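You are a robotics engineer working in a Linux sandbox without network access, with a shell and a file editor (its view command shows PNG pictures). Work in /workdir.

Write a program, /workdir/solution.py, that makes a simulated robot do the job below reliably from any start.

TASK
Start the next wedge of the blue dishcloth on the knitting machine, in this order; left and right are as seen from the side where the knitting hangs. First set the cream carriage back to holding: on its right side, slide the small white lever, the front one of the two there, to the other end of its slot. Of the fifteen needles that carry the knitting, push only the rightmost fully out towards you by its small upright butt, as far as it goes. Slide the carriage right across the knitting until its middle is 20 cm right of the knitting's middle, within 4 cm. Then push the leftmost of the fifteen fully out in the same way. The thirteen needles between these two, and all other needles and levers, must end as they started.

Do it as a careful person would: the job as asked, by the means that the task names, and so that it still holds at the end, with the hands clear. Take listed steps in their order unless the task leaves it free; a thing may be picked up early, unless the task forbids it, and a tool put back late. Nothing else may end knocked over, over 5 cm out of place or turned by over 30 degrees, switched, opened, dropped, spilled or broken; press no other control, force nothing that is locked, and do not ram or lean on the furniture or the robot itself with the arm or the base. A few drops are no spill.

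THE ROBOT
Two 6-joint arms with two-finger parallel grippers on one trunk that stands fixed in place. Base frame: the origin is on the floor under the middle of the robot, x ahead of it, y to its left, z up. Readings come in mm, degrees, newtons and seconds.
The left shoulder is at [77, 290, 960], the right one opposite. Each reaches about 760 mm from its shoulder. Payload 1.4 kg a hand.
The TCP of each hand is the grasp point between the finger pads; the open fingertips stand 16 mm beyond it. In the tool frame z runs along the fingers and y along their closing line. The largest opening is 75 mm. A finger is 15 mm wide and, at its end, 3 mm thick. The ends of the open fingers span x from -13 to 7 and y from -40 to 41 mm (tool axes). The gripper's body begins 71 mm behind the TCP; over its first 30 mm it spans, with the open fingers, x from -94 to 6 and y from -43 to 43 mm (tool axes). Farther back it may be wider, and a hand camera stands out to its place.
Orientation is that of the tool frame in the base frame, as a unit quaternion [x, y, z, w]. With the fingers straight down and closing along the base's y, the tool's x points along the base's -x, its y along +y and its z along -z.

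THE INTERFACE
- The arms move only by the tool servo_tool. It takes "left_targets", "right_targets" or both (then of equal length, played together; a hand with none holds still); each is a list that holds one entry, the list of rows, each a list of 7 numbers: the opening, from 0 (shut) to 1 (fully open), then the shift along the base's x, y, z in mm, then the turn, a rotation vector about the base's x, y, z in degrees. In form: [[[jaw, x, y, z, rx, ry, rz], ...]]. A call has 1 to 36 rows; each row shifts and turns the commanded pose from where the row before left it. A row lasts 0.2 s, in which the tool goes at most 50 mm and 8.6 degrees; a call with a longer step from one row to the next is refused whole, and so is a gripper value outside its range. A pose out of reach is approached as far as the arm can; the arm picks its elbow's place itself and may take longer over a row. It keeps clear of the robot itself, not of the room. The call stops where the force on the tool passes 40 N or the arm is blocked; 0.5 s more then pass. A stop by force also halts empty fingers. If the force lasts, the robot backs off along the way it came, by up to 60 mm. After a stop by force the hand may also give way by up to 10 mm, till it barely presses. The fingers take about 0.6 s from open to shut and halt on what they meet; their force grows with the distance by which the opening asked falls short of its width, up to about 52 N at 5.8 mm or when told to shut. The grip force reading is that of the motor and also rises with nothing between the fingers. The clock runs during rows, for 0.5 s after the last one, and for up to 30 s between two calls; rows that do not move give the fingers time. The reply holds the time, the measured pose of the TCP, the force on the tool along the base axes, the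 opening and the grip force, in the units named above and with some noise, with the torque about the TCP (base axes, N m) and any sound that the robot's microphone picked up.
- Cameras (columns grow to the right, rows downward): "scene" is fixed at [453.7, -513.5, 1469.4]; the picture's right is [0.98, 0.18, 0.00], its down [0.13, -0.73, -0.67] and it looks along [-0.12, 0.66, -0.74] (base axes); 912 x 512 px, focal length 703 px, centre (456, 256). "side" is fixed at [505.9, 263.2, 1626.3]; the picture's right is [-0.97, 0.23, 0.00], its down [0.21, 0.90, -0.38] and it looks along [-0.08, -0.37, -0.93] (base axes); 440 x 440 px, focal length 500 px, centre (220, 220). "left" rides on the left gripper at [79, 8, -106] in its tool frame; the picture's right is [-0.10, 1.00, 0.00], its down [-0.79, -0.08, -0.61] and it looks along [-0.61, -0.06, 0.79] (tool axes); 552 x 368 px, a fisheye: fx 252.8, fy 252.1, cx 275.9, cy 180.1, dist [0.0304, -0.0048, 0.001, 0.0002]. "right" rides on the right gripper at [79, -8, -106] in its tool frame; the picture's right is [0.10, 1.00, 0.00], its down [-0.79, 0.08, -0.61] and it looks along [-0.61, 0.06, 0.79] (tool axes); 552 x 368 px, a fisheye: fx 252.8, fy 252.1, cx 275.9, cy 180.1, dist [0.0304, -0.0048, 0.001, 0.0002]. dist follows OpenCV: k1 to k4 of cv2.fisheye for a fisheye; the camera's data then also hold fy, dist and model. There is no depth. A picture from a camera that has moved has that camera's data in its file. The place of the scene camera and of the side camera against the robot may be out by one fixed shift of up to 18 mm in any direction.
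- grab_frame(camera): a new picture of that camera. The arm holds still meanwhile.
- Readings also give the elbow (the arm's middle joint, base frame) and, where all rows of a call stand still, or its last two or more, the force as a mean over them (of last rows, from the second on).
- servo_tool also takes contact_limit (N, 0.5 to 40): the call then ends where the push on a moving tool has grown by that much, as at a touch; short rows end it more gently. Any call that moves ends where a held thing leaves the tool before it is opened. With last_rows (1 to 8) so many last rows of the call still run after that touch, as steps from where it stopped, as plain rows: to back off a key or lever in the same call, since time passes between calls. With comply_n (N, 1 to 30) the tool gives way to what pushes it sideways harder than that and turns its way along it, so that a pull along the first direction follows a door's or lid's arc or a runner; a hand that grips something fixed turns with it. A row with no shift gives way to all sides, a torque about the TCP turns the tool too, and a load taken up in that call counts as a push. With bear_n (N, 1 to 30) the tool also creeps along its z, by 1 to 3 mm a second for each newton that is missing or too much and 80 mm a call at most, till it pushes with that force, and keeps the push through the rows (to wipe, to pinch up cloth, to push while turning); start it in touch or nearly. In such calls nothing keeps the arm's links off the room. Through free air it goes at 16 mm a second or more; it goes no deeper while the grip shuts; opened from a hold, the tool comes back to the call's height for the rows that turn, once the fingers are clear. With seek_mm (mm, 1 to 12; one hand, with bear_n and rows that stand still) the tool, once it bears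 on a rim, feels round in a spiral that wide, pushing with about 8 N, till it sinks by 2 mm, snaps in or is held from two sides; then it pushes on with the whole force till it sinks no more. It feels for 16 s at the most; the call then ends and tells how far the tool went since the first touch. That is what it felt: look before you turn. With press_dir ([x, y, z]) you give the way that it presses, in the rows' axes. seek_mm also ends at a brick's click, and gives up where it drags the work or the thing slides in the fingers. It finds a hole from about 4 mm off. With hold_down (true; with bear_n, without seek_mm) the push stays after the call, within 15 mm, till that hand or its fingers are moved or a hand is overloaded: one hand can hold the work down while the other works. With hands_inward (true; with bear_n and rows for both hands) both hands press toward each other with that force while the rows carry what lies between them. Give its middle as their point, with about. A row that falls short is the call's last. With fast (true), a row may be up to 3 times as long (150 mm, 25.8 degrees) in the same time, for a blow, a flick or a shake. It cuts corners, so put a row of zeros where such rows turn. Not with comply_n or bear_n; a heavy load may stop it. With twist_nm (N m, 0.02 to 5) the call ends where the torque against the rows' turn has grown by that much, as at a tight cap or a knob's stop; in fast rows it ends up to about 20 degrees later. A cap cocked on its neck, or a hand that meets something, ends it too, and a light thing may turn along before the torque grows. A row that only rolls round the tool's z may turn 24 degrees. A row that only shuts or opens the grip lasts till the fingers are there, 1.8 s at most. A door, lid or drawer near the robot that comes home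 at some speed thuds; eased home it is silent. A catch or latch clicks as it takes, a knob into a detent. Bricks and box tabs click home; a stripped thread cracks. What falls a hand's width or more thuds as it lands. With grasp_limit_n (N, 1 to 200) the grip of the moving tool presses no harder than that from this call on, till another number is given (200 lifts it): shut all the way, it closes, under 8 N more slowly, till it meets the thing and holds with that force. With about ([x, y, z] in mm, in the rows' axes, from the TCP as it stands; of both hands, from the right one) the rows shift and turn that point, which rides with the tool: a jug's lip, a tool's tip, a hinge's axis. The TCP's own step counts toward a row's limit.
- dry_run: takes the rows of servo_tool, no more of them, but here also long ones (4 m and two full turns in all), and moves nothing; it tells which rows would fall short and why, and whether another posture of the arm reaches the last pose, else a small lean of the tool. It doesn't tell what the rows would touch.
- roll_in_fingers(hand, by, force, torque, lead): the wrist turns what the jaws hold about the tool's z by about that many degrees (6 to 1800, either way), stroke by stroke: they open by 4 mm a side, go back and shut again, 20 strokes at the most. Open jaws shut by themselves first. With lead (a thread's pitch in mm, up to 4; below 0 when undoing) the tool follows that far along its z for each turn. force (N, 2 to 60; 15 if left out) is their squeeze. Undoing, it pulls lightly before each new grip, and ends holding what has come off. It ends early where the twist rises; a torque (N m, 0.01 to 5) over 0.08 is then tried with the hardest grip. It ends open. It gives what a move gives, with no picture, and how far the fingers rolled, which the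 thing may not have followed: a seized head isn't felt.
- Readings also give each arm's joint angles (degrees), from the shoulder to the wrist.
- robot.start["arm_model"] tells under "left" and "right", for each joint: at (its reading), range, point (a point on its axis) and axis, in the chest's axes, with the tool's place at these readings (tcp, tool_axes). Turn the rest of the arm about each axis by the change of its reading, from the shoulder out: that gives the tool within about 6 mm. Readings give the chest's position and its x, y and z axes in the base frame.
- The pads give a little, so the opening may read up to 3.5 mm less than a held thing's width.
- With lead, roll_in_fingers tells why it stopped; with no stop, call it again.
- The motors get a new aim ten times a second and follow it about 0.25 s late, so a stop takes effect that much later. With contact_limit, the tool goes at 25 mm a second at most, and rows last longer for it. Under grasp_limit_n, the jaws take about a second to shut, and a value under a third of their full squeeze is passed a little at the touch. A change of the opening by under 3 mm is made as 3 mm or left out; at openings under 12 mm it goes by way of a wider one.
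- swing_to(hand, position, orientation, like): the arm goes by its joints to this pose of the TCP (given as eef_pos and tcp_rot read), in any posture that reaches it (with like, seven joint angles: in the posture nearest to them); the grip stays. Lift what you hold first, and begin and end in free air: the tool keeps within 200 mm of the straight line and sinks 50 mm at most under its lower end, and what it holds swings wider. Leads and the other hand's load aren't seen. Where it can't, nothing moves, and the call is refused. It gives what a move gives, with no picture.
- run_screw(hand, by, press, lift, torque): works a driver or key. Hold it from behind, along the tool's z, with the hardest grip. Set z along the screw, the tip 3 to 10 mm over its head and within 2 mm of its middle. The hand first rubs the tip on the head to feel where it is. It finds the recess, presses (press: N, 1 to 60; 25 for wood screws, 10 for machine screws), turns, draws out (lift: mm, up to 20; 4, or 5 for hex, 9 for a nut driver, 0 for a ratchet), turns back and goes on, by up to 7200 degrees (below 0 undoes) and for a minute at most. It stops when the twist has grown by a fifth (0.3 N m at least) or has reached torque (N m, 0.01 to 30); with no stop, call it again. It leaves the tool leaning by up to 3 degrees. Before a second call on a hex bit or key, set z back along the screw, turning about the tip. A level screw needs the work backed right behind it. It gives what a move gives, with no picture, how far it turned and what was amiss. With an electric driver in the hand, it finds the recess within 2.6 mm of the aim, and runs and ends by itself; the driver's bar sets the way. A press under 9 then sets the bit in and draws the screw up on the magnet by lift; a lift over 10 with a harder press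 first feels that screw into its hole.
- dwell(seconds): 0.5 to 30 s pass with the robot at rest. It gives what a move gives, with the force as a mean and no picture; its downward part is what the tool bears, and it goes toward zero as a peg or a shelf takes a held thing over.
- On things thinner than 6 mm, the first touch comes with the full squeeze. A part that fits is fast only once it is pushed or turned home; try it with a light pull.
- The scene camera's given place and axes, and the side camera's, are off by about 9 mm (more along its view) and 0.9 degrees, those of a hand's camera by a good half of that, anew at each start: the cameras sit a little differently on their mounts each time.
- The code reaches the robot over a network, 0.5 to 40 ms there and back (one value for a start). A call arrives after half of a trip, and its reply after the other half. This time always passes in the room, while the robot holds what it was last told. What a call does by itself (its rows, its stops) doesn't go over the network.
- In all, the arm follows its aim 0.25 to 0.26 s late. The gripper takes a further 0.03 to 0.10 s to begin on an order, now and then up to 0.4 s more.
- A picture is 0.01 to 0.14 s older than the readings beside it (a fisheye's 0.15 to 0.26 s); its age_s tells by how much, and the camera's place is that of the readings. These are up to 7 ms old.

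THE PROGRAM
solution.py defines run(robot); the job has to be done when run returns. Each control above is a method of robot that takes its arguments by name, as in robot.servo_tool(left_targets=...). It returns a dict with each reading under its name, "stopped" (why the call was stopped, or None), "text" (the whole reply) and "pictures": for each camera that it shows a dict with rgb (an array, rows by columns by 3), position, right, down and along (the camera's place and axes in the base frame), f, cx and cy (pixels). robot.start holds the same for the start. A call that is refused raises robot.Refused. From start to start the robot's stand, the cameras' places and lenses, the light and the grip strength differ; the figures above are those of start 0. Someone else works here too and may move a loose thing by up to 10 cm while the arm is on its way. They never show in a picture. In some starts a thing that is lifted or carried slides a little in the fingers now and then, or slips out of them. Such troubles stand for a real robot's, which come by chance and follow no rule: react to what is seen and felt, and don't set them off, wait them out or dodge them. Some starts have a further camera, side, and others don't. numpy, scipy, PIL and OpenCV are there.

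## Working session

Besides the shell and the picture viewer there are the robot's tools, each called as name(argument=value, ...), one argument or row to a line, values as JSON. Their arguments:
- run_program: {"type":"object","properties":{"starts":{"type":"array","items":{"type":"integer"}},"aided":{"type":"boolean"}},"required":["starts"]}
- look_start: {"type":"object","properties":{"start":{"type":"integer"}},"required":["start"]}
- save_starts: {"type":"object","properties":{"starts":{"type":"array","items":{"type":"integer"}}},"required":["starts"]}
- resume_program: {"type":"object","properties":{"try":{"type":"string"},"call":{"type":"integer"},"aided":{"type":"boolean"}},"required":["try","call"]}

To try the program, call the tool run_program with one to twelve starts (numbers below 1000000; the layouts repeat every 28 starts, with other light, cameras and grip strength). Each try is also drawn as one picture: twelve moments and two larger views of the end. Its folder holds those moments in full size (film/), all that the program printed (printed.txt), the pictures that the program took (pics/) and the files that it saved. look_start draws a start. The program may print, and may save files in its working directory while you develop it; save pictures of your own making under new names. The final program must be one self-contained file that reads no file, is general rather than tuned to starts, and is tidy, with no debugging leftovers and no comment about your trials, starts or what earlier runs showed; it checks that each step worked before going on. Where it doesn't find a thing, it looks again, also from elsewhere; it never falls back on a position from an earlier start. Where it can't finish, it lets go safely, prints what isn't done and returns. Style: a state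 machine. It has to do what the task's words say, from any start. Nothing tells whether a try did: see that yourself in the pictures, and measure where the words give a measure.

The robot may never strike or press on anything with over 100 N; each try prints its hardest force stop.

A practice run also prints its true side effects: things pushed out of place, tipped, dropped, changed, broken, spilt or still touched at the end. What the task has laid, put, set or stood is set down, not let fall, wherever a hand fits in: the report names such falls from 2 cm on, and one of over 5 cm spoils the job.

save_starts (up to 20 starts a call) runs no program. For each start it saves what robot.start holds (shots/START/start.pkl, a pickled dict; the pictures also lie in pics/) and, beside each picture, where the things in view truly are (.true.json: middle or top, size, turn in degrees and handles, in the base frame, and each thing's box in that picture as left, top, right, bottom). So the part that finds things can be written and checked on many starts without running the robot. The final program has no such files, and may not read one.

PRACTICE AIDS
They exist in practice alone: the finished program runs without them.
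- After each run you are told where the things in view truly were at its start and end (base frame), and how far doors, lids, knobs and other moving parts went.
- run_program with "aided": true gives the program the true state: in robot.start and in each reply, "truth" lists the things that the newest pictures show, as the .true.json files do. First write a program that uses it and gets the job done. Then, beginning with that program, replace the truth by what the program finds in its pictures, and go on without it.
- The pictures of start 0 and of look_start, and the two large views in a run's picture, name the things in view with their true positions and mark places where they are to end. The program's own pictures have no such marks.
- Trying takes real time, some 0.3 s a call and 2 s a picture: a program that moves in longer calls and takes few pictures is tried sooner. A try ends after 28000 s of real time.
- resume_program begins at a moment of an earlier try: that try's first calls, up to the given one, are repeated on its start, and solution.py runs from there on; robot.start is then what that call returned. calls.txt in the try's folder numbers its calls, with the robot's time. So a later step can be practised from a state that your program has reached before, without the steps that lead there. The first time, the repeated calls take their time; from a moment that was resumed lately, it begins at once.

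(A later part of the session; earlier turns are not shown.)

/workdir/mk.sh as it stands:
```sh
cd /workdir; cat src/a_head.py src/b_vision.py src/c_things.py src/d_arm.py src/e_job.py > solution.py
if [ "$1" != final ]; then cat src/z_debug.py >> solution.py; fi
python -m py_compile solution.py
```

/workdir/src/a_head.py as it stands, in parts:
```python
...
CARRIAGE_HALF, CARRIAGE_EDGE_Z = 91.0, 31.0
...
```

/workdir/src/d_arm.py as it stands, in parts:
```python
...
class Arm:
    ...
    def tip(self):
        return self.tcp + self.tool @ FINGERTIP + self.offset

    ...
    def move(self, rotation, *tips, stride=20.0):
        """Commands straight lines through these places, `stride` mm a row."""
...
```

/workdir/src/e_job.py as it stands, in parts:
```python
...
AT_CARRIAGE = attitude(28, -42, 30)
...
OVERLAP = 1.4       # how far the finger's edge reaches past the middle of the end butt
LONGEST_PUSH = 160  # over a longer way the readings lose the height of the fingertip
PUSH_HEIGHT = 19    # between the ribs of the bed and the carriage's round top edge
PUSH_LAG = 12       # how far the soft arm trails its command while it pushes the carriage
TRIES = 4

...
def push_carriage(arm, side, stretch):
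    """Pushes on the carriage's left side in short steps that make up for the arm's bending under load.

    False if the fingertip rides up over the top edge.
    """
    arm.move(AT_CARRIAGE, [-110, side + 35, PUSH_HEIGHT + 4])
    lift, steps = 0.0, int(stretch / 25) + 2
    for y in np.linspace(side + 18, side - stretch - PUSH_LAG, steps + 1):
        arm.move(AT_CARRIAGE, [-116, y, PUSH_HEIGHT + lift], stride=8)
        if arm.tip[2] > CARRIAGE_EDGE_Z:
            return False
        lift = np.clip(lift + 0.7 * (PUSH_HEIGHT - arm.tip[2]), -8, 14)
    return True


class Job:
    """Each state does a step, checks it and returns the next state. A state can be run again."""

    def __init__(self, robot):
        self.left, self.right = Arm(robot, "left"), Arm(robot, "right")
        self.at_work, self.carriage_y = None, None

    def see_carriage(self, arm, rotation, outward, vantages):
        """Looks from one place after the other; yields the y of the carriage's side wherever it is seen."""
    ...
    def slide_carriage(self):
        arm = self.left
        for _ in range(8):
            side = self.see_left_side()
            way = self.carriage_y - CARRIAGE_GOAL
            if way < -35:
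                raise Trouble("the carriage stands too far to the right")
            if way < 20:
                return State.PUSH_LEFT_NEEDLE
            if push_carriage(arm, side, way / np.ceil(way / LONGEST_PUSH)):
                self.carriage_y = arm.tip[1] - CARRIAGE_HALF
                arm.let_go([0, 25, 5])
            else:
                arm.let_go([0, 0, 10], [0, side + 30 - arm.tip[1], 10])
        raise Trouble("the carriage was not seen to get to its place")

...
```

run_program(
  starts=[7,5,4],
)

```text
start 7: the program ran to its end; ended at 212 s after 147 calls; force stops 1, the hardest at 40 N; side effects: none; picture: runs/016_start7/film.png
truly, at the start (base frame, mm): right hold lever middle [524.0, 197.0, 805.0], slid to 13.0 (shut 0.0, open 13.0); first left needle middle [533.0, 3.0, 795.0], slid to 22.2 (shut 0.0, open 70.0); carriage middle [494.0, 276.0, 813.0], slid to -276.0 (shut -440.0, open 440.0); fifteenth left needle middle [533.0, 94.0, 795.0], slid to 22.5 (shut 0.0, open 70.0); stitch dial middle [501.0, 276.0, 834.0], turned to 120.0 degrees (shut 0.0, open 240.0); carriage handle middle [537.0, 276.0, 861.0], turned to 0.0 degrees (shut 0.0, open 80.0); right slip lever middle [563.0, 177.0, 816.0], slid to 0.0 (shut 0.0, open 13.0); twenty-eighth left needle middle [556.0, 179.0, 795.0], slid to 0.0 (shut 0.0, open 70.0); twenty-seventh left needle middle [556.0, 172.0, 795.0], slid to 0.0 (shut 0.0, open 70.0); twenty-sixth left needle middle [556.0, 166.0, 795.0], slid to 0.0 (shut 0.0, open 70.0); twenty-fifth left needle middle [556.0, 159.0, 795.0], slid to 0.0 (shut 0.0, open 70.0); twenty-fourth left needle middle [556.0, 153.0, 795.0], slid to 0.0 (shut 0.0, open 70.0); twenty-third left needle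 middle [556.0, 146.0, 795.0], slid to 0.0 (shut 0.0, open 70.0); twenty-second left needle middle [556.0, 140.0, 795.0], slid to 0.0 (shut 0.0, open 70.0); twenty-first left needle middle [556.0, 133.0, 795.0], slid to 0.0 (shut 0.0, open 70.0); fourteenth left needle middle [533.0, 88.0, 795.0], slid to 22.2 (shut 0.0, open 70.0)
truly, at the end (base frame, mm): right hold lever middle [537.0, -213.0, 805.0], slid to 0.0 (shut 0.0, open 13.0); first left needle middle [486.0, 3.0, 795.0], slid to 69.5 (shut 0.0, open 70.0); carriage middle [494.0, -135.0, 813.0], slid to 134.7 (shut -440.0, open 440.0); fifteenth left needle middle [487.0, 94.0, 795.0], slid to 69.0 (shut 0.0, open 70.0); fifteenth left needle latch middle [421.0, 94.0, 790.0], turned to 16.2 degrees (shut 14.0, open 172.0); tenth left needle latch middle [468.0, 62.0, 790.0], turned to 16.9 degrees (shut 14.0, open 172.0); ninth left needle latch middle [468.0, 55.0, 790.0], turned to 16.8 degrees (shut 14.0, open 172.0); eighth left needle latch middle [468.0, 49.0, 790.0], turned to 16.9 degrees (shut 14.0, open 172.0); seventh left needle latch middle [468.0, 42.0, 790.0], turned to 16.9 degrees (shut 14.0, open 172.0); sixth left needle latch middle [468.0, 36.0, 790.0], turned to 16.8 degrees (shut 14.0, open 172.0); fifth left needle latch middle [468.0, 29.0, 790.0], turned to 16.7 degrees (shut 14.0, open 172.0); first left needle latch middle [430.0, 3.0, 790.0], turned to 169.6 degrees (shut 14.0, open 172.0); fourth left needle latch middle [468.0, 23.0, 790.0], turned to 16.4 degrees (shut 14.0, open 172.0); third left needle latch middle [468.0, 16.0, 790.0], turned to 16.4 degrees (shut 14.0, open 172.0); knitting middle [457.0, 48.0, 756.0], its own corners [[449.0, 75.0, 718.0], [458.0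, -3.0, 745.0], [458.0, 0.0, 781.0], [458.0, 96.0, 781.0]], 20% lying open; fourteenth left needle middle [533.0, 88.0, 795.0], slid to 22.1 (shut 0.0, open 70.0)
truly, parts that move: right hold lever slides from 0 (shut) to 13 (open) mm: 13 at the start, -0 to 13 on the way, 0 at the end; first left needle slides from 0 (shut) to 70 (open) mm: 22.2 at the start, 22.2 to 69.5 on the way, 69.5 at the end; carriage slides from -440 (shut) to 440 (open) mm: -276 at the start, -276.1 to 134.7 on the way, 134.7 at the end; fifteenth left needle slides from 0 (shut) to 70 (open) mm: 22.5 at the start, 15.7 to 69.5 on the way, 69 at the end; stitch dial turns from 0 (shut) to 240 (open) degrees: 120 at the start, 120 to 120 on the way, 120 at the end; carriage handle turns from 0 (shut) to 80 (open) degrees: 0 at the start, 0 to 0 on the way, 0 at the end; right slip lever slides from 0 (shut) to 13 (open) mm: 0 at the start, 0 to 0 on the way, 0 at the end; twenty-eighth left needle slides from 0 (shut) to 70 (open) mm: 0 at the start, 0 to 0 on the way, 0 at the end
Failed to slide the carriage across: the left hand was stopped: stopped in row 3 (left hand): the force on the tool passed its limit at 40 N (the readings are from after the stop); the commanded pose is now the measured one
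The next wedge is started.

start 5: the program ran to its end; ended at 191 s after 131 calls; force stops 0; side effects: none; picture: runs/016_start5/film.png
truly, at the start (base frame, mm): right hold lever middle [524.0, 147.0, 805.0], slid to 13.0 (shut 0.0, open 13.0); first left needle middle [533.0, -47.0, 795.0], slid to 22.2 (shut 0.0, open 70.0); carriage middle [494.0, 226.0, 813.0], slid to -276.0 (shut -440.0, open 440.0); fifteenth left needle middle [533.0, 44.0, 795.0], slid to 22.5 (shut 0.0, open 70.0); stitch dial middle [501.0, 226.0, 834.0], turned to 120.0 degrees (shut 0.0, open 240.0); carriage handle middle [537.0, 226.0, 861.0], turned to 0.0 degrees (shut 0.0, open 80.0); left hold lever middle [537.0, 304.0, 805.0], slid to 0.0 (shut 0.0, open 13.0); right slip lever middle [563.0, 127.0, 816.0], slid to 0.0 (shut 0.0, open 13.0); nineteenth left needle middle [556.0, 70.0, 795.0], slid to 0.0 (shut 0.0, open 70.0); fourteenth left needle middle [533.0, 38.0, 795.0], slid to 22.2 (shut 0.0, open 70.0); eighteenth left needle middle [556.0, 64.0, 795.0], slid to 0.0 (shut 0.0, open 70.0); thirteenth left needle middle [533.0, 31.0, 795.0], slid to 22.2 (shut 0.0, open 70.0); seventeenth left needle middle [556.0, 57.0, 795.0], slid to 0.0 (shut 0.0, open 70.0); twelfth left needle middle [533.0, 25.0, 795.0], slid to 22.2 (shut 0.0, open 70.0); sixteenth left needle middle [556.0, 51.0, 795.0], slid to 0.0 (shut 0.0, open 70.0); knitting middle [457.0, -2.0, 756.0], its own corners [[449.0, 25.0, 718.0], [458.0, -53.0, 745.0], [458.0, -50.0, 781.0], [458.0, 46.0, 781.0]], 20% lying open
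truly, at the end (base frame, mm): right hold lever middle [537.0, -273.0, 805.0], slid to -0.0 (shut 0.0, open 13.0); first left needle middle [486.0, -47.0, 795.0], slid to 69.5 (shut 0.0, open 70.0); carriage middle [494.0, -195.0, 813.0], slid to 144.6 (shut -440.0, open 440.0); fifteenth left needle middle [486.0, 44.0, 795.0], slid to 69.5 (shut 0.0, open 70.0); fifteenth left needle latch middle [421.0, 44.0, 790.0], turned to 14.8 degrees (shut 14.0, open 172.0); tenth left needle latch middle [468.0, 12.0, 790.0], turned to 16.8 degrees (shut 14.0, open 172.0); ninth left needle latch middle [468.0, 5.0, 790.0], turned to 16.3 degrees (shut 14.0, open 172.0); eighth left needle latch middle [468.0, -1.0, 790.0], turned to 15.0 degrees (shut 14.0, open 172.0); seventh left needle latch middle [468.0, -8.0, 790.0], turned to 17.0 degrees (shut 14.0, open 172.0); sixth left needle latch middle [468.0, -14.0, 790.0], turned to 14.6 degrees (shut 14.0, open 172.0); fifth left needle latch middle [468.0, -21.0, 790.0], turned to 16.4 degrees (shut 14.0, open 172.0); first left needle latch middle [430.0, -47.0, 790.0], turned to 169.5 degrees (shut 14.0, open 172.0); fourth left needle latch middle [468.0, -27.0, 790.0], turned to 16.4 degrees (shut 14.0, open 172.0); fourteenth left needle middle [533.0, 38.0, 795.0], slid to 22.2 (shut 0.0, open 70.0); knitting middle [457.0, -2.0, 756.0], its own corners [[449.0, 25.0, 718.0], [458.0, -53.0, 745.0], [458.0, -50.0, 781.0], [458.0, 46.0, 781.0]], 20% lying open; third left needle latch middle [468.0, -34.0, 790.0], turned to 16.8 degrees (shut 14.0, open 172.0)
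truly, parts that move: right hold lever slides from 0 (shut) to 13 (open) mm: 13 at the start, -0 to 13 on the way, -0 at the end; first left needle slides from 0 (shut) to 70 (open) mm: 22.2 at the start, 22.2 to 69.5 on the way, 69.5 at the end; carriage slides from -440 (shut) to 440 (open) mm: -276 at the start, -276.3 to 144.6 on the way, 144.6 at the end; fifteenth left needle slides from 0 (shut) to 70 (open) mm: 22.5 at the start, 18.6 to 69.5 on the way, 69.5 at the end; stitch dial turns from 0 (shut) to 240 (open) degrees: 120 at the start, 120 to 120 on the way, 120 at the end; carriage handle turns from 0 (shut) to 80 (open) degrees: 0 at the start, 0 to 0 on the way, 0 at the end; left hold lever slides from 0 (shut) to 13 (open) mm: 0 at the start, 0 to 0 on the way, 0 at the end; right slip lever slides from 0 (shut) to 13 (open) mm: 0 at the start, 0 to 0 on the way, 0 at the end
The next wedge is started.

start 4: the program ran to its end; ended at 192 s after 131 calls; force stops 0; side effects: none; picture: runs/016_start4/film.png
truly, at the start (base frame, mm): right hold lever middle [524.0, 197.0, 805.0], slid to 13.0 (shut 0.0, open 13.0); first left needle middle [533.0, 3.0, 795.0], slid to 22.2 (shut 0.0, open 70.0); carriage middle [494.0, 276.0, 813.0], slid to -276.0 (shut -440.0, open 440.0); stitch dial middle [501.0, 276.0, 834.0], turned to 120.0 degrees (shut 0.0, open 240.0); carriage handle middle [537.0, 276.0, 861.0], turned to 0.0 degrees (shut 0.0, open 80.0); left hold lever middle [537.0, 354.0, 805.0], slid to 0.0 (shut 0.0, open 13.0); right slip lever middle [563.0, 177.0, 816.0], slid to 0.0 (shut 0.0, open 13.0); sixteenth left needle middle [556.0, 101.0, 795.0], slid to 0.0 (shut 0.0, open 70.0); knitting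 middle [457.0, 48.0, 756.0], its own corners [[449.0, 75.0, 718.0], [458.0, -3.0, 745.0], [458.0, 0.0, 781.0], [458.0, 96.0, 781.0]], 20% lying open; cast-on comb middle [456.0, 20.0, 720.0], turned -90.0 degrees; twelfth right needle middle [556.0, -75.0, 795.0], slid to 0.0 (shut 0.0, open 70.0); eleventh right needle middle [556.0, -68.0, 795.0], slid to 0.0 (shut 0.0, open 70.0); thirteenth right needle middle [556.0, -81.0, 795.0], slid to 0.0 (shut 0.0, open 70.0); tenth right needle middle [556.0, -62.0, 795.0], slid to 0.0 (shut 0.0, open 70.0); fourteenth right needle middle [556.0, -88.0, 795.0], slid to 0.0 (shut 0.0, open 70.0); ninth right needle middle [556.0, -55.0, 795.0], slid to 0.0 (shut 0.0, open 70.0)
truly, at the end (base frame, mm): right hold lever middle [537.0, -241.0, 805.0], slid to -0.0 (shut 0.0, open 13.0); first left needle middle [486.0, 3.0, 795.0], slid to 69.5 (shut 0.0, open 70.0); carriage middle [494.0, -162.0, 813.0], slid to 161.9 (shut -440.0, open 440.0); fifteenth left needle middle [486.0, 94.0, 795.0], slid to 69.4 (shut 0.0, open 70.0); fifteenth left needle latch middle [421.0, 94.0, 790.0], turned to 16.2 degrees (shut 14.0, open 172.0); eleventh left needle latch middle [468.0, 68.0, 790.0], turned to 16.9 degrees (shut 14.0, open 172.0); tenth left needle latch middle [468.0, 62.0, 790.0], turned to 16.9 degrees (shut 14.0, open 172.0); ninth left needle latch middle [468.0, 55.0, 790.0], turned to 16.3 degrees (shut 14.0, open 172.0); eighth left needle latch middle [468.0, 49.0, 790.0], turned to 16.9 degrees (shut 14.0, open 172.0); seventh left needle latch middle [468.0, 42.0, 790.0], turned to 16.9 degrees (shut 14.0, open 172.0); sixth left needle latch middle [468.0, 36.0, 790.0], turned to 14.6 degrees (shut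 14.0, open 172.0); fifth left needle latch middle [468.0, 29.0, 790.0], turned to 14.0 degrees (shut 14.0, open 172.0); first left needle latch middle [430.0, 3.0, 790.0], turned to 169.6 degrees (shut 14.0, open 172.0); fourth left needle latch middle [468.0, 23.0, 790.0], turned to 16.4 degrees (shut 14.0, open 172.0); knitting middle [457.0, 48.0, 756.0], its own corners [[449.0, 75.0, 718.0], [458.0, -3.0, 745.0], [458.0, 0.0, 781.0], [458.0, 96.0, 781.0]], 20% lying open; third left needle latch middle [468.0, 16.0, 790.0], turned to 16.4 degrees (shut 14.0, open 172.0)
truly, parts that move: right hold lever slides from 0 (shut) to 13 (open) mm: 13 at the start, -0 to 13 on the way, -0 at the end; first left needle slides from 0 (shut) to 70 (open) mm: 22.2 at the start, 22.2 to 69.5 on the way, 69.5 at the end; carriage slides from -440 (shut) to 440 (open) mm: -276 at the start, -276.2 to 161.9 on the way, 161.9 at the end; stitch dial turns from 0 (shut) to 240 (open) degrees: 120 at the start, 120 to 120 on the way, 120 at the end; carriage handle turns from 0 (shut) to 80 (open) degrees: 0 at the start, 0 to 0 on the way, 0 at the end; left hold lever slides from 0 (shut) to 13 (open) mm: 0 at the start, 0 to 0 on the way, 0 at the end; right slip lever slides from 0 (shut) to 13 (open) mm: 0 at the start, 0 to 0 on the way, 0 at the end; sixteenth left needle slides from 0 (shut) to 70 (open) mm: 0 at the start, 0 to 0 on the way, 0 at the end
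The next wedge is started.
```

```bash
cd /workdir; sed -n '/MOUNT/,$p' runs/016_start7/log.txt | sed -n '/ l to \[-70/,$p' | sed 's/sag \[[^]]*\]//'; echo; sed -n '/ l to \[-70/,$p' runs/016_start5/log.txt | sed 's/sag \[[^]]*\]//' | head -40
```

```text
#73 l to [-70. 439.9 65. ] miss [-2.4 -0.5 -3.1]  F [-5 -3 1] | look [-73.8 442.5 61.4] jump [-1.4 3. -0.5]
FIND_CARRIAGE 380.1
#75 l to [-110. 415.1 23. ] miss [-2.6 -1.6 -1.3]  F [ 4 4 -2]
#76 l to [-116. 398.1 19. ] miss [-0.9 -0.2 -1.6]  F [ 3 4 -1]
#77 l to [-116. 372.7 20.1] miss [ 2.7 11.4 0.3]  F [2 7 0]
#78 l to [-116. 347.3 19.1] miss [ 5.8 12.5 0.7]  F [2 6 0]
#79 l to [-116. 321.8 18.5] miss [ 7. 12.7 1.6]  F [ 3 5 -1]
#80 l to [-116. 296.4 17.7] miss [ 8.1 12.7 3.2]  F [2 5 0]
#81 l to [-116. 271. 16.4] miss [ 8.4 10.1 5.5]  F [3 6 1]
#82 l to [-116. 245.6 14.4] miss [ 8.3 11.1 3.1]  F [3 3 0]
#83 l to [-116. 220.2 15.4] miss [ 7.7 15. -2.4]  F [ 3 5 -2]
#84 l to [-108.3 260.3 18. ] miss [0.7 1.2 0.5]  F [ 0 -1 -2]
#85 l to [-70. 300.3 65. ] miss [ 1.9 -0.2 -0.7]  F [-3 -2 0] | look [-69.4 301.8 59.9] jump [-1.3 1.8 -4.4]
FIND_CARRIAGE 233.0
#87 l to [-110. 268. 23.] miss [-0.4 1.5 -0.6]  F [ 4 2 -1]
#88 l to [-116. 251. 19.] miss [-0.8 -0. -0.2]  F [ 3 2 -1]
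#89 l to [-116. 225.5 19.1] miss [2.9 9.1 0.7]  F [ 2 4 -1]
#90 l to [-116. 200. 18.5] miss [ 9. 13.8 2.4]  F [3 6 0]
#91 l to [-116. 174.6 17.2] miss [13.9 15.7 4.8]  F [0 6 0]
#92 l to [-116. 149.1 15.1] miss [17.5 19.9 7. ]  F [-2 8 6]
#93 l to [-116. 123.7 12.9] miss [24.4 23.3 10.5]  F [-3 10 7]
#94 l to [-116. 98.2 11. ] miss [29.1 21.1 13.7]  F [-2 9 7]
#95 l to [-116. 72.7 11. ] miss [28.6 17. 14.6]  F [-2 9 6]
#96 l to [-87.4 114.8 30.6] miss [-0.6 2. 2.1]  F [ 2 -2 -2]
#97 l to [-70. 154.8 65. ] miss [0.4 2. 3.3]  F [-1 -1 0] | look [-70.1 155.4 62.3] jump [-0.6 -1.4 -6. ]
FIND_CARRIAGE 87.5
#99 l to [-110. 122.5 23. ] miss [-0.9 2.7 -0.2]  F [0 1 2]
#100 l to [-116. 105.5 19. ] miss [-0.6 2. -1.2]  F [0 1 2]
#101 l to [-116. 82.9 19.8] miss [ 3.1 7.4 -1. ]  F [-3 4 2]
#102 l to [-116. 60.2 20. ] miss [10. 12.1 -0.2]  F [-3 7 4]
#103 l to [-116. 37.6 19.4] miss [10.8 8.9 1.5]  F [-3 5 3]
#104 l to [-116. 15. 18.1] miss [11. 7. 3.5]  F [-3 5 3]
#105 l to [-116. -7.6 16.3] miss [11.6 8.5 6. ]  F [-4 6 4]
#106 l to [-116. -30.3 14. ] miss [11.2 7.2 2. ]  F [-3 5 3]
#107 l to [-116. -52.9 16.1] miss [ 9.4 21.4 -5.6]  F [-5 12 5]
#108 l to [-116. -75.5 22. ] miss [12.3 41.6 -6.4]  F [-1 -1 1]
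#109 l to [-103.7 -33.9 60. ] miss [-1.4 1.6 -4.5]  F [ 0 1 -3]
#110 l to [-70. 152.5 65. ] miss [-1.1 0.5 -4.6]  F [-4 -1 1] | look [-71.1 153.8 60.9] jump [0. 0.8 0.5]
FIND_CARRIAGE None
#112 l to [-60. 172.5 70. ] miss [-1.3 1.1 -5.5]  F [-4 -1 2] | look [-61.2 172.5 65.2] jump [ 0. -1.1 0.7]
FIND_CARRIAGE None
#114 l to [-80. 137.5 75. ] miss [-2.5 -0.3 -7.2]  F [ 4 0 -1] | look [-82. 134.1 65.8] jump [ 0.5 -3. -2. ]
FIND_CARRIAGE None
#116 l to [-80. 77.5 100. ] miss [-3.3 2.4 -5.7]  F [ 0 0 -2] | look [-82.7 81.8 92. ] jump [ 0.6 1.9 -2.3]
FIND_CARRIAGE -46.8 | look [-82.7 81.8 92. ] jump [-0. -0. 0.] sight True -6.5
#119 l to [ 0. 61. 45.] miss [-1.7 -1.2 -6. ]  F [0 1 0] | look [-3.8 60.9 39.9] jump [-2.1 1.1 0.9]
BUTT_PLACES [0.1]
#121 l to [ 8.1 94.6 42. ] miss [-4.1 0.4 -8.6]  F [ 3 -2 1]
#122 l to [ 8.1 89.6 24. ] miss [-4.3 1.1 -8.2]  F [0 1 3] | look [ 3.7 89.8 16.9] jump [-0.1 -0.9 1.2]
#124 l to [ 8.1 94.6 35. ] miss [ 0.5 -1.3 0.9]  F [ 1 -1 -2]
#125 l to [ 8.1 89.6 17. ] miss [-1.2 1. -3.2]  F [-1 1 1] | look [ 6.8 90.3 13.7] jump [-0.2 -0.3 -0.1]
#127 l to [ 8.1 94.6 23. ] miss [ 1.5 -2.2 2.6]  F [ 3 0 -2]
#128 l to [ 8.1 89.6 5. ] miss [ 1.2 -1.7 1.5]  F [0 0 2] | look [ 9.3 88.2 6.4] jump [ 0. 0.4 -0.1]
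#130 l to [ 8.1 94.6 23. ] miss [-0.2 0.2 -0.7]  F [-1 0 -2]
#131 l to [ 8.1 89.6 5. ] miss [0.5 1.3 0.7]  F [0 1 2] | look [ 8.5 90.9 5.6] jump [-0.1 0. -0.1]
#133 l to [ 8.1 94.6 23. ] miss [ 2.1 -0.4 0.4]  F [ 0 -1 -3]
#134 l to [ 8.1 89.6 5. ] miss [-0.4 0.8 -0.2]  F [0 0 2] | look [ 8.1 90.3 5.2] jump [ 0.4 -0.2 0.4]
LANDED True left [ 8.1 -0.7 5.2]
#136 l to [ 0.1 89.6 1. ] miss [7.2 0.2 5.7]  F [6 0 0] | look [ 7.4 90.1 5.2] jump [ 0. 0.3 -1.5]
#138 l to [-11.9 89.6 0. ] miss [7. 0.2 5.2]  F [4 0 0] | look [-5. 90.2 5.1] jump [-0.1 0.4 -0.1]
#140 l to [-59.5 85.6 0. ] miss [12.5 5.5 5.3]  F [5 0 0] | look [-46.4 91.9 5. ] jump [ 0.6 0.8 -0.3]
#142 l to [-45.4 91.9 30. ] miss [3.5 2.1 2.4]  F [ 0 0 -3]
#143 l to [ 0. 61. 45.] miss [ 1.7 -1.2 1.9]  F [-6 3 -1] | look [ 1.4 59.1 47.7] jump [-0.3 -0.6 0.8]
BUTT_PLACES [-47.2]
#145 l to [ 0. 61. 45.] miss [ 2.3 -1. 1.8]  F [-4 2 0] | look [ 1.8 58.7 47. ] jump [-0.5 -1.3 0.2]
BUTT_PLACES [-47.2 0.4 0.6 0.6 0.4 0.6 0.4 0.4 0.6 0.4 0.4 0.6 0.4 0.4 -47.2]
#147 l to [-220. 168.7 130. ] miss [ 3.1 -3. 1.8]  F [ 3 -2 1]

#67 l to [-70. 406.3 65. ] miss [ 0.2 -0.9 -1.7]  F [-3 -3 1] | look [-69.7 407.1 63.7] jump [0.1 1.7 0.4]
FIND_CARRIAGE 341.0
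#69 l to [-110. 376. 23.] miss [-1.3 -1.6 -0.1]  F [ 3 3 -1]
#70 l to [-116. 359. 19.] miss [-1.4 -1.9 -0.7]  F [ 3 2 -2]
#71 l to [-116. 335.4 19.5] miss [ 2.7 10.3 -1. ]  F [ 3 6 -1]
#72 l to [-116. 311.9 19.8] miss [ 5.6 12.1 -1.8]  F [ 3 6 -1]
#73 l to [-116. 288.3 20.5] miss [ 6.4 11.4 -2.2]  F [ 3 5 -1]
#74 l to [-116. 264.8 21. ] miss [ 6. 11. -2.5]  F [ 3 6 -1]
#75 l to [-116. 241.2 21.4] miss [ 5.9 11.4 -2.2]  F [ 2 5 -2]
#76 l to [-116. 217.7 21.3] miss [ 6. 11. -2.2]  F [ 3 4 -1]
#77 l to [-116. 194.1 21.2] miss [ 5.7 11.9 -2.7]  F [ 3 5 -1]
#78 l to [-110.3 231.1 23.5] miss [1.1 1.4 0.4]  F [ 1 -1 -2]
#79 l to [-70. 271.1 65. ] miss [ 0.6 1. -2.2]  F [-5 -3 0] | look [-66.8 275. 67. ] jump [2.7 2.9 4.2]
FIND_CARRIAGE 204.5
#81 l to [-110. 239.5 23. ] miss [-1.4 -1. -1.2]  F [ 2 0 -1]
#82 l to [-116. 222.5 19. ] miss [-1.5 -0.8 -0.5]  F [ 3 2 -2]
#83 l to [-116. 199.1 19.4] miss [ 2.7 9.3 -1.3]  F [ 2 3 -1]
#84 l to [-116. 175.7 20. ] miss [ 7.2 13.9 -2.2]  F [ 2 4 -1]
#85 l to [-116. 152.2 20.9] miss [10.4 18.4 -3.3]  F [1 5 0]
#86 l to [-116. 128.8 21.9] miss [12.3 20.8 -4.9]  F [-4 7 2]
#87 l to [-116. 105.4 23.3] miss [15.6 26.9 -7.5]  F [-4 10 5]
#88 l to [-116. 81.9 25.5] miss [ 17.8 30.6 -10.1]  F [-3 9 2]
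#89 l to [-116. 58.5 28. ] miss [ 17.5 27.3 -11.8]  F [-3 8 3]
#90 l to [-98.5 110.8 21.2] miss [-0.3 -0.1 -1.1]  F [ 2 -2 -2]
#91 l to [-70. 150.8 65. ] miss [ 0.8 1.4 -0.2]  F [-4 -1 0] | look [-69. 150.3 68.2] jump [ 0.2 -1.9 3.4]
FIND_CARRIAGE 79.2
#93 l to [-110. 114.2 23. ] miss [-1.4 -1.3 -2. ]  F [0 0 2]
#94 l to [-116. 97.2 19. ] miss [-1.8 -0.5 -3.2]  F [1 1 1]
#95 l to [-116. 72.6 21.2] miss [ 5.6 11.9 -4.7]  F [-4 6 2]
#96 l to [-116. 47.9 23. ] miss [12.7 21.4 -7.9]  F [-6 7 1]
#97 l to [-116. 23.2 25.7] miss [10.6 14.4 -8.2]  F [-3 4 3]
#98 l to [-116. -1.5 26.8] miss [ 8.8 11.9 -7.2]  F [-2 4 2]
#99 l to [-116. -26.1 26.4] miss [ 8.5 10.8 -5.9]  F [-4 6 2]
#100 l to [-116. -50.8 25.4] miss [ 9.2 10.5 -5. ]  F [-3 6 2]
#101 l to [-116. -75.5 24.4] miss [ 9.5 9.2 -4.7]  F [-2 6 3]
#102 l to [-106.5 -41.3 24.7] miss [ 0.7 0.5 -2.3]  F [ 4 -3 -2]
#103 l to [-70. -1.3 65. ] miss [ 1.5 1.3 -0.7]  F [ 0 0 -2] | look [-69. -2. 65.5] jump [-0.4 -2. 1.2]
FIND_CARRIAGE -73.4 | look [-69. -2. 65.5] jump [-0. -0. 0.] sight True 13.0
#106 l to [ 0. 61. 45.] miss [ 0.9 0.4 -0.1]  F [-6 3 1] | look [ 3.6 59.8 46.7] jump [ 2.7 -1.7 1.9]
BUTT_PLACES [0.6]
```

```bash
cd /workdir; python - <<'E'
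p='/workdir/src/e_job.py';s=open(p).read()
old=s[s.index("    arm.move(AT_CARRIAGE, [-110, side + 35, PUSH_HEIGHT + 4])"):s.index('class Job:')]
new='''    arm.move(AT_CARRIAGE, [-112, side + 40, PUSH_HEIGHT + 6], [-116, side + 20, PUSH_HEIGHT + 4])
    height = PUSH_HEIGHT + (PUSH_HEIGHT + 4 - arm.tip[2])
    lag = 0.0
    for y in np.linspace(side + 20, side - stretch - PUSH_LAG, int(stretch / 25) + 3)[1:]:
        arm.move(AT_CARRIAGE, [-116, y, height + DIP_PER_LAG * lag], stride=8)
        if arm.tip[2] > CARRIAGE_EDGE_Z:
            return False
        lag = np.clip(arm.tip[1] - y, 0, 35)
    return True


'''
s=s.replace(old,new)
s=s.replace("LONGEST_PUSH = 160 ","LONGEST_PUSH = 120 ").replace("for _ in range(8):\n            side = self.see_left","for _ in range(9):\n            side = self.see_left")
s=s.replace("TRIES = 4","DIP_PER_LAG = 0.22  # how far it sinks for each mm that it trails\nTRIES = 4")
open(p,'w').write(s)
E
sh mk.sh
```

```text
(no output)
```

run_program(
  starts=[7,5,14,16,18],
)

```text
start 7: the program ran to its end; ended at 194 s after 132 calls; force stops 0; side effects: none; picture: runs/017_start7/film.png
truly, at the start (base frame, mm): right hold lever middle [524.0, 197.0, 805.0], slid to 13.0 (shut 0.0, open 13.0); first left needle middle [533.0, 3.0, 795.0], slid to 22.2 (shut 0.0, open 70.0); carriage middle [494.0, 276.0, 813.0], slid to -276.0 (shut -440.0, open 440.0); fifteenth left needle middle [533.0, 94.0, 795.0], slid to 22.5 (shut 0.0, open 70.0); stitch dial middle [501.0, 276.0, 834.0], turned to 120.0 degrees (shut 0.0, open 240.0); carriage handle middle [537.0, 276.0, 861.0], turned to 0.0 degrees (shut 0.0, open 80.0); right slip lever middle [563.0, 177.0, 816.0], slid to 0.0 (shut 0.0, open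 13.0); twenty-eighth left needle middle [556.0, 179.0, 795.0], slid to 0.0 (shut 0.0, open 70.0); twenty-seventh left needle middle [556.0, 172.0, 795.0], slid to 0.0 (shut 0.0, open 70.0); twenty-sixth left needle middle [556.0, 166.0, 795.0], slid to 0.0 (shut 0.0, open 70.0); twenty-fifth left needle middle [556.0, 159.0, 795.0], slid to 0.0 (shut 0.0, open 70.0); twenty-fourth left needle middle [556.0, 153.0, 795.0], slid to 0.0 (shut 0.0, open 70.0); twenty-third left needle middle [556.0, 146.0, 795.0], slid to 0.0 (shut 0.0, open 70.0); twenty-second left needle middle [556.0, 140.0, 795.0], slid to 0.0 (shut 0.0, open 70.0); twenty-first left needle middle [556.0, 133.0, 795.0], slid to 0.0 (shut 0.0, open 70.0); fourteenth left needle middle [533.0, 88.0, 795.0], slid to 22.2 (shut 0.0, open 70.0)
truly, at the end (base frame, mm): right hold lever middle [537.0, -228.0, 805.0], slid to -0.0 (shut 0.0, open 13.0); first left needle middle [486.0, 3.0, 795.0], slid to 69.5 (shut 0.0, open 70.0); carriage middle [494.0, -150.0, 813.0], slid to 149.6 (shut -440.0, open 440.0); fifteenth left needle middle [486.0, 94.0, 795.0], slid to 69.4 (shut 0.0, open 70.0); fifteenth left needle latch middle [421.0, 94.0, 790.0], turned to 16.2 degrees (shut 14.0, open 172.0); eleventh left needle latch middle [468.0, 68.0, 790.0], turned to 16.9 degrees (shut 14.0, open 172.0); tenth left needle latch middle [468.0, 62.0, 790.0], turned to 15.3 degrees (shut 14.0, open 172.0); ninth left needle latch middle [468.0, 55.0, 790.0], turned to 16.3 degrees (shut 14.0, open 172.0); eighth left needle latch middle [468.0, 49.0, 790.0], turned to 16.8 degrees (shut 14.0, open 172.0); seventh left needle latch middle [468.0, 42.0, 790.0], turned to 17.1 degrees (shut 14.0, open 172.0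); sixth left needle latch middle [468.0, 36.0, 790.0], turned to 14.7 degrees (shut 14.0, open 172.0); fifth left needle latch middle [468.0, 29.0, 790.0], turned to 16.3 degrees (shut 14.0, open 172.0); first left needle latch middle [430.0, 3.0, 790.0], turned to 169.6 degrees (shut 14.0, open 172.0); fourth left needle latch middle [468.0, 23.0, 790.0], turned to 16.3 degrees (shut 14.0, open 172.0); third left needle latch middle [468.0, 16.0, 790.0], turned to 16.3 degrees (shut 14.0, open 172.0); knitting middle [457.0, 48.0, 756.0], its own corners [[449.0, 75.0, 718.0], [458.0, -3.0, 745.0], [458.0, 0.0, 781.0], [458.0, 96.0, 781.0]], 20% lying open
truly, parts that move: right hold lever slides from 0 (shut) to 13 (open) mm: 13 at the start, -0 to 13 on the way, -0 at the end; first left needle slides from 0 (shut) to 70 (open) mm: 22.2 at the start, 22.2 to 69.5 on the way, 69.5 at the end; carriage slides from -440 (shut) to 440 (open) mm: -276 at the start, -276.1 to 149.6 on the way, 149.6 at the end; fifteenth left needle slides from 0 (shut) to 70 (open) mm: 22.5 at the start, 15.7 to 69.5 on the way, 69.4 at the end; stitch dial turns from 0 (shut) to 240 (open) degrees: 120 at the start, 120 to 120 on the way, 120 at the end; carriage handle turns from 0 (shut) to 80 (open) degrees: 0 at the start, 0 to 0 on the way, 0 at the end; right slip lever slides from 0 (shut) to 13 (open) mm: 0 at the start, 0 to 0 on the way, 0 at the end; twenty-eighth left needle slides from 0 (shut) to 70 (open) mm: 0 at the start, 0 to 0 on the way, 0 at the end
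The next wedge is started.

start 5: the program ran to its end; ended at 194 s after 132 calls; force stops 0; side effects: none; picture: runs/017_start5/film.png
truly, at the start (base frame, mm): right hold lever middle [524.0, 147.0, 805.0], slid to 13.0 (shut 0.0, open 13.0); first left needle middle [533.0, -47.0, 795.0], slid to 22.2 (shut 0.0, open 70.0); carriage middle [494.0, 226.0, 813.0], slid to -276.0 (shut -440.0, open 440.0); fifteenth left needle middle [533.0, 44.0, 795.0], slid to 22.5 (shut 0.0, open 70.0); stitch dial middle [501.0, 226.0, 834.0], turned to 120.0 degrees (shut 0.0, open 240.0); carriage handle middle [537.0, 226.0, 861.0], turned to 0.0 degrees (shut 0.0, open 80.0); left hold lever middle [537.0, 304.0, 805.0], slid to 0.0 (shut 0.0, open 13.0); right slip lever middle [563.0, 127.0, 816.0], slid to 0.0 (shut 0.0, open 13.0); nineteenth left needle middle [556.0, 70.0, 795.0], slid to 0.0 (shut 0.0, open 70.0); fourteenth left needle middle [533.0, 38.0, 795.0], slid to 22.2 (shut 0.0, open 70.0); eighteenth left needle middle [556.0, 64.0, 795.0], slid to 0.0 (shut 0.0, open 70.0); thirteenth left needle middle [533.0, 31.0, 795.0], slid to 22.2 (shut 0.0, open 70.0); seventeenth left needle middle [556.0, 57.0, 795.0], slid to 0.0 (shut 0.0, open 70.0); twelfth left needle middle [533.0, 25.0, 795.0], slid to 22.2 (shut 0.0, open 70.0); sixteenth left needle middle [556.0, 51.0, 795.0], slid to 0.0 (shut 0.0, open 70.0); knitting middle [457.0, -2.0, 756.0], its own corners [[449.0, 25.0, 718.0], [458.0, -53.0, 745.0], [458.0, -50.0, 781.0], [458.0, 46.0, 781.0]], 20% lying open
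truly, at the end (base frame, mm): right hold lever middle [537.0, -266.0, 805.0], slid to -0.0 (shut 0.0, open 13.0); first left needle middle [486.0, -47.0, 795.0], slid to 69.5 (shut 0.0, open 70.0); carriage middle [494.0, -187.0, 813.0], slid to 137.4 (shut -440.0, open 440.0); fifteenth left needle middle [486.0, 44.0, 795.0], slid to 69.5 (shut 0.0, open 70.0); fifteenth left needle latch middle [421.0, 44.0, 790.0], turned to 16.5 degrees (shut 14.0, open 172.0); eleventh left needle latch middle [468.0, 18.0, 790.0], turned to 16.9 degrees (shut 14.0, open 172.0); eighth left needle latch middle [468.0, -1.0, 790.0], turned to 17.0 degrees (shut 14.0, open 172.0); seventh left needle latch middle [468.0, -8.0, 790.0], turned to 16.9 degrees (shut 14.0, open 172.0); sixth left needle latch middle [468.0, -14.0, 790.0], turned to 14.7 degrees (shut 14.0, open 172.0); fifth left needle latch middle [468.0, -21.0, 790.0], turned to 16.3 degrees (shut 14.0, open 172.0); first left needle latch middle [430.0, -47.0, 790.0], turned to 169.6 degrees (shut 14.0, open 172.0); fourth left needle latch middle [468.0, -27.0, 790.0], turned to 16.3 degrees (shut 14.0, open 172.0); fourteenth left needle middle [533.0, 38.0, 795.0], slid to 22.1 (shut 0.0, open 70.0); knitting middle [457.0, -2.0, 756.0], its own corners [[449.0, 25.0, 718.0], [458.0, -53.0, 745.0], [458.0, -50.0, 781.0], [458.0, 46.0, 781.0]], 20% lying open; third left needle latch middle [468.0, -34.0, 790.0], turned to 16.4 degrees (shut 14.0, open 172.0); thirteenth left needle middle [533.0, 31.0, 795.0], slid to 22.1 (shut 0.0, open 70.0)
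truly, parts that move: right hold lever slides from 0 (shut) to 13 (open) mm: 13 at the start, -0 to 13 on the way, -0 at the end; first left needle slides from 0 (shut) to 70 (open) mm: 22.2 at the start, 22.2 to 69.5 on the way, 69.5 at the end; carriage slides from -440 (shut) to 440 (open) mm: -276 at the start, -276.2 to 137.4 on the way, 137.4 at the end; fifteenth left needle slides from 0 (shut) to 70 (open) mm: 22.5 at the start, 18.9 to 69.5 on the way, 69.5 at the end; stitch dial turns from 0 (shut) to 240 (open) degrees: 120 at the start, 120 to 120 on the way, 120 at the end; carriage handle turns from 0 (shut) to 80 (open) degrees: 0 at the start, 0 to 0 on the way, 0 at the end; left hold lever slides from 0 (shut) to 13 (open) mm: 0 at the start, 0 to 0 on the way, 0 at the end; right slip lever slides from 0 (shut) to 13 (open) mm: 0 at the start, 0 to 0 on the way, 0 at the end
The next wedge is started.

start 14: the program ran to its end; ended at 209 s after 146 calls; force stops 0; side effects: none; picture: runs/017_start14/film.png
truly, at the start (base frame, mm): right hold lever middle [524.0, 147.0, 805.0], slid to 13.0 (shut 0.0, open 13.0); first left needle middle [533.0, -47.0, 795.0], slid to 22.2 (shut 0.0, open 70.0); carriage middle [494.0, 226.0, 813.0], slid to -276.0 (shut -440.0, open 440.0); fifteenth left needle middle [533.0, 44.0, 795.0], slid to 22.5 (shut 0.0, open 70.0); stitch dial middle [501.0, 226.0, 834.0], turned to 120.0 degrees (shut 0.0, open 240.0); knitting middle [457.0, -2.0, 756.0], its own corners [[449.0, 25.0, 718.0], [458.0, -53.0, 745.0], [458.0, -50.0, 781.0], [458.0, 46.0, 781.0]], 20% lying open; carriage handle middle [537.0, 226.0, 861.0], turned to 0.0 degrees (shut 0.0, open 80.0); second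 left needle middle [533.0, -40.0, 795.0], slid to 22.2 (shut 0.0, open 70.0); third left needle middle [533.0, -34.0, 795.0], slid to 22.2 (shut 0.0, open 70.0); fourth left needle middle [533.0, -27.0, 795.0], slid to 22.2 (shut 0.0, open 70.0); fifth left needle middle [533.0, -21.0, 795.0], slid to 22.2 (shut 0.0, open 70.0); eleventh right needle middle [556.0, -118.0, 795.0], slid to 0.0 (shut 0.0, open 70.0); twelfth right needle middle [556.0, -125.0, 795.0], slid to 0.0 (shut 0.0, open 70.0); tenth right needle middle [556.0, -112.0, 795.0], slid to 0.0 (shut 0.0, open 70.0); thirteenth right needle middle [556.0, -131.0, 795.0], slid to 0.0 (shut 0.0, open 70.0); ninth right needle middle [556.0, -105.0, 795.0], slid to 0.0 (shut 0.0, open 70.0)
truly, at the end (base frame, mm): right hold lever middle [537.0, -284.0, 805.0], slid to 0.0 (shut 0.0, open 13.0); first left needle middle [486.0, -47.0, 795.0], slid to 69.5 (shut 0.0, open 70.0); carriage middle [494.0, -205.0, 813.0], slid to 154.9 (shut -440.0, open 440.0); fifteenth left needle middle [486.0, 44.0, 795.0], slid to 69.3 (shut 0.0, open 70.0); fifteenth left needle latch middle [421.0, 44.0, 790.0], turned to 16.2 degrees (shut 14.0, open 172.0); eleventh left needle latch middle [468.0, 18.0, 790.0], turned to 17.0 degrees (shut 14.0, open 172.0); ninth left needle latch middle [468.0, 5.0, 790.0], turned to 16.3 degrees (shut 14.0, open 172.0); eighth left needle latch middle [468.0, -1.0, 790.0], turned to 17.1 degrees (shut 14.0, open 172.0); seventh left needle latch middle [468.0, -8.0, 790.0], turned to 17.1 degrees (shut 14.0, open 172.0); sixth left needle latch middle [468.0, -14.0, 790.0], turned to 17.2 degrees (shut 14.0, open 172.0); fifth left needle latch middle [468.0, -21.0, 790.0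], turned to 16.4 degrees (shut 14.0, open 172.0); first left needle latch middle [430.0, -47.0, 790.0], turned to 169.6 degrees (shut 14.0, open 172.0); fourth left needle latch middle [468.0, -27.0, 790.0], turned to 16.3 degrees (shut 14.0, open 172.0); twenty-eighth left needle middle [556.0, 129.0, 795.0], slid to 0.0 (shut 0.0, open 70.0); twenty-seventh left needle middle [556.0, 122.0, 795.0], slid to 0.0 (shut 0.0, open 70.0); twenty-sixth left needle middle [556.0, 116.0, 795.0], slid to 0.0 (shut 0.0, open 70.0)
truly, parts that move: right hold lever slides from 0 (shut) to 13 (open) mm: 13 at the start, -0 to 13 on the way, 0 at the end; first left needle slides from 0 (shut) to 70 (open) mm: 22.2 at the start, 22.2 to 69.5 on the way, 69.5 at the end; carriage slides from -440 (shut) to 440 (open) mm: -276 at the start, -276.1 to 154.9 on the way, 154.9 at the end; fifteenth left needle slides from 0 (shut) to 70 (open) mm: 22.5 at the start, 15.7 to 69.5 on the way, 69.3 at the end; stitch dial turns from 0 (shut) to 240 (open) degrees: 120 at the start, 120 to 120 on the way, 120 at the end; carriage handle turns from 0 (shut) to 80 (open) degrees: 0 at the start, 0 to 0 on the way, 0 at the end; second left needle slides from 0 (shut) to 70 (open) mm: 22.2 at the start, 22.1 to 22.2 on the way, 22.1 at the end; third left needle slides from 0 (shut) to 70 (open) mm: 22.2 at the start, 22.1 to 22.2 on the way, 22.1 at the end
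The next wedge is started.

start 16: the program ran to its end; ended at 201 s after 138 calls; force stops 0; side effects: none; picture: runs/017_start16/film.png
truly, at the start (base frame, mm): right hold lever middle [524.0, 197.0, 805.0], slid to 13.0 (shut 0.0, open 13.0); first left needle middle [533.0, 3.0, 795.0], slid to 22.2 (shut 0.0, open 70.0); carriage middle [494.0, 276.0, 813.0], slid to -276.0 (shut -440.0, open 440.0); knitting middle [457.0, 48.0, 756.0], its own corners [[449.0, 75.0, 718.0], [458.0, -3.0, 745.0], [458.0, 0.0, 781.0], [458.0, 96.0, 781.0]], 20% lying open; cast-on comb middle [456.0, 20.0, 720.0], turned -90.0 degrees; seventh right needle middle [556.0, -42.0, 795.0], slid to 0.0 (shut 0.0, open 70.0); sixth right needle middle [556.0, -36.0, 795.0], slid to 0.0 (shut 0.0, open 70.0); eighth right needle middle [556.0, -49.0, 795.0], slid to 0.0 (shut 0.0, open 70.0); fifth right needle middle [556.0, -29.0, 795.0], slid to 0.0 (shut 0.0, open 70.0); ninth right needle middle [556.0, -55.0, 795.0], slid to 0.0 (shut 0.0, open 70.0); fourth right needle middle [556.0, -23.0, 795.0], slid to 0.0 (shut 0.0, open 70.0); tenth right needle middle [556.0, -62.0, 795.0], slid to 0.0 (shut 0.0, open 70.0); eleventh right needle middle [556.0, -68.0, 795.0], slid to 0.0 (shut 0.0, open 70.0); second right needle middle [556.0, -10.0, 795.0], slid to 0.0 (shut 0.0, open 70.0); twelfth right needle middle [556.0, -75.0, 795.0], slid to 0.0 (shut 0.0, open 70.0); thirteenth right needle middle [556.0, -81.0, 795.0], slid to 0.0 (shut 0.0, open 70.0)
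truly, at the end (base frame, mm): right hold lever middle [537.0, -244.0, 805.0], slid to 0.0 (shut 0.0, open 13.0); first left needle middle [486.0, 3.0, 795.0], slid to 69.5 (shut 0.0, open 70.0); carriage middle [494.0, -165.0, 813.0], slid to 165.2 (shut -440.0, open 440.0); fifteenth left needle middle [486.0, 94.0, 795.0], slid to 69.4 (shut 0.0, open 70.0); fifteenth left needle latch middle [421.0, 94.0, 790.0], turned to 14.7 degrees (shut 14.0, open 172.0); tenth left needle latch middle [468.0, 62.0, 790.0], turned to 17.0 degrees (shut 14.0, open 172.0); ninth left needle latch middle [468.0, 55.0, 790.0], turned to 16.9 degrees (shut 14.0, open 172.0); eighth left needle latch middle [468.0, 49.0, 790.0], turned to 16.9 degrees (shut 14.0, open 172.0); seventh left needle latch middle [468.0, 42.0, 790.0], turned to 17.1 degrees (shut 14.0, open 172.0); sixth left needle latch middle [468.0, 36.0, 790.0], turned to 16.4 degrees (shut 14.0, open 172.0); fifth left needle latch middle [468.0, 29.0, 790.0], turned to 16.9 degrees (shut 14.0, open 172.0); first left needle latch middle [430.0, 3.0, 790.0], turned to 169.6 degrees (shut 14.0, open 172.0); fourth left needle latch middle [468.0, 23.0, 790.0], turned to 16.4 degrees (shut 14.0, open 172.0); twenty-seventh left needle middle [556.0, 172.0, 795.0], slid to 0.0 (shut 0.0, open 70.0); twenty-sixth left needle middle [556.0, 166.0, 795.0], slid to 0.0 (shut 0.0, open 70.0); twenty-fifth left needle middle [556.0, 159.0, 795.0], slid to 0.0 (shut 0.0, open 70.0)
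truly, parts that move: right hold lever slides from 0 (shut) to 13 (open) mm: 13 at the start, -0 to 13 on the way, 0 at the end; first left needle slides from 0 (shut) to 70 (open) mm: 22.2 at the start, 22.2 to 69.5 on the way, 69.5 at the end; carriage slides from -440 (shut) to 440 (open) mm: -276 at the start, -276.1 to 165.2 on the way, 165.2 at the end; seventh right needle slides from 0 (shut) to 70 (open) mm: 0 at the start, 0 to 0 on the way, 0 at the end; sixth right needle slides from 0 (shut) to 70 (open) mm: 0 at the start, 0 to 0 on the way, 0 at the end; eighth right needle slides from 0 (shut) to 70 (open) mm: 0 at the start, 0 to 0 on the way, 0 at the end; fifth right needle slides from 0 (shut) to 70 (open) mm: 0 at the start, 0 to 0 on the way, 0 at the end; ninth right needle slides from 0 (shut) to 70 (open) mm: 0 at the start, 0 to 0 on the way, 0 at the end
The next wedge is started.

start 18: the program ran to its end; ended at 210 s after 142 calls; force stops 1, the hardest at 40 N; side effects: none; picture: runs/017_start18/film.png
truly, at the start (base frame, mm): right hold lever middle [524.0, 197.0, 805.0], slid to 13.0 (shut 0.0, open 13.0); first left needle middle [533.0, 3.0, 795.0], slid to 22.2 (shut 0.0, open 70.0); carriage middle [494.0, 276.0, 813.0], slid to -276.0 (shut -440.0, open 440.0); stitch dial middle [501.0, 276.0, 834.0], turned to 120.0 degrees (shut 0.0, open 240.0); carriage handle middle [537.0, 276.0, 861.0], turned to 0.0 degrees (shut 0.0, open 80.0); left hold lever middle [537.0, 355.0, 805.0], slid to 0.0 (shut 0.0, open 13.0); knitting middle [457.0, 48.0, 756.0], its own corners [[449.0, 75.0, 718.0], [458.0, -3.0, 745.0], [458.0, 0.0, 781.0], [458.0, 96.0, 781.0]], 20% lying open; thirteenth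 left needle middle [533.0, 81.0, 795.0], slid to 22.2 (shut 0.0, open 70.0); left slip lever middle [563.0, 375.0, 816.0], slid to 0.0 (shut 0.0, open 13.0); cast-on comb middle [456.0, 20.0, 720.0], turned -90.0 degrees; second left needle middle [533.0, 10.0, 795.0], slid to 22.2 (shut 0.0, open 70.0); eleventh left needle middle [533.0, 68.0, 795.0], slid to 22.2 (shut 0.0, open 70.0); third left needle middle [533.0, 16.0, 795.0], slid to 22.2 (shut 0.0, open 70.0); fourth left needle middle [533.0, 23.0, 795.0], slid to 22.2 (shut 0.0, open 70.0); tenth left needle middle [533.0, 62.0, 795.0], slid to 22.2 (shut 0.0, open 70.0); fifth left needle middle [533.0, 29.0, 795.0], slid to 22.2 (shut 0.0, open 70.0)
truly, at the end (base frame, mm): right hold lever middle [537.0, -232.0, 805.0], slid to 0.0 (shut 0.0, open 13.0); first left needle middle [486.0, 3.0, 795.0], slid to 69.5 (shut 0.0, open 70.0); carriage middle [494.0, -153.0, 813.0], slid to 153.2 (shut -440.0, open 440.0); fifteenth left needle middle [486.0, 94.0, 795.0], slid to 69.5 (shut 0.0, open 70.0); fifteenth left needle latch middle [421.0, 94.0, 790.0], turned to 14.9 degrees (shut 14.0, open 172.0); eleventh left needle latch middle [468.0, 68.0, 790.0], turned to 16.9 degrees (shut 14.0, open 172.0); tenth left needle latch middle [468.0, 62.0, 790.0], turned to 17.0 degrees (shut 14.0, open 172.0); ninth left needle latch middle [468.0, 55.0, 790.0], turned to 16.9 degrees (shut 14.0, open 172.0); eighth left needle latch middle [468.0, 49.0, 790.0], turned to 17.1 degrees (shut 14.0, open 172.0); seventh left needle latch middle [468.0, 42.0, 790.0], turned to 16.9 degrees (shut 14.0, open 172.0); sixth left needle latch middle [468.0, 36.0, 790.0], turned to 16.8 degrees (shut 14.0, open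 172.0); fifth left needle latch middle [468.0, 29.0, 790.0], turned to 16.4 degrees (shut 14.0, open 172.0); first left needle latch middle [430.0, 3.0, 790.0], turned to 169.6 degrees (shut 14.0, open 172.0); fourth left needle latch middle [468.0, 23.0, 790.0], turned to 16.9 degrees (shut 14.0, open 172.0); third left needle latch middle [468.0, 16.0, 790.0], turned to 16.5 degrees (shut 14.0, open 172.0); knitting middle [457.0, 48.0, 756.0], its own corners [[449.0, 75.0, 718.0], [458.0, -3.0, 745.0], [458.0, 0.0, 781.0], [458.0, 96.0, 781.0]], 20% lying open
truly, parts that move: right hold lever slides from 0 (shut) to 13 (open) mm: 13 at the start, -0 to 13 on the way, 0 at the end; first left needle slides from 0 (shut) to 70 (open) mm: 22.2 at the start, 22.2 to 69.5 on the way, 69.5 at the end; carriage slides from -440 (shut) to 440 (open) mm: -276 at the start, -276.1 to 153.2 on the way, 153.2 at the end; stitch dial turns from 0 (shut) to 240 (open) degrees: 120 at the start, 120 to 120 on the way, 120 at the end; carriage handle turns from 0 (shut) to 80 (open) degrees: 0 at the start, 0 to 0 on the way, 0 at the end; left hold lever slides from 0 (shut) to 13 (open) mm: 0 at the start, 0 to 0 on the way, 0 at the end; thirteenth left needle slides from 0 (shut) to 70 (open) mm: 22.2 at the start, 22.1 to 22.2 on the way, 22.1 at the end; left slip lever slides from 0 (shut) to 13 (open) mm: 0 at the start, 0 to 0 on the way, 0 at the end
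Failed to slide the carriage across: the left hand was stopped: stopped in row 3 (left hand): the force on the tool passed its limit at 40 N (the readings are from after the stop); the commanded pose is now the measured one
The next wedge is started.
```

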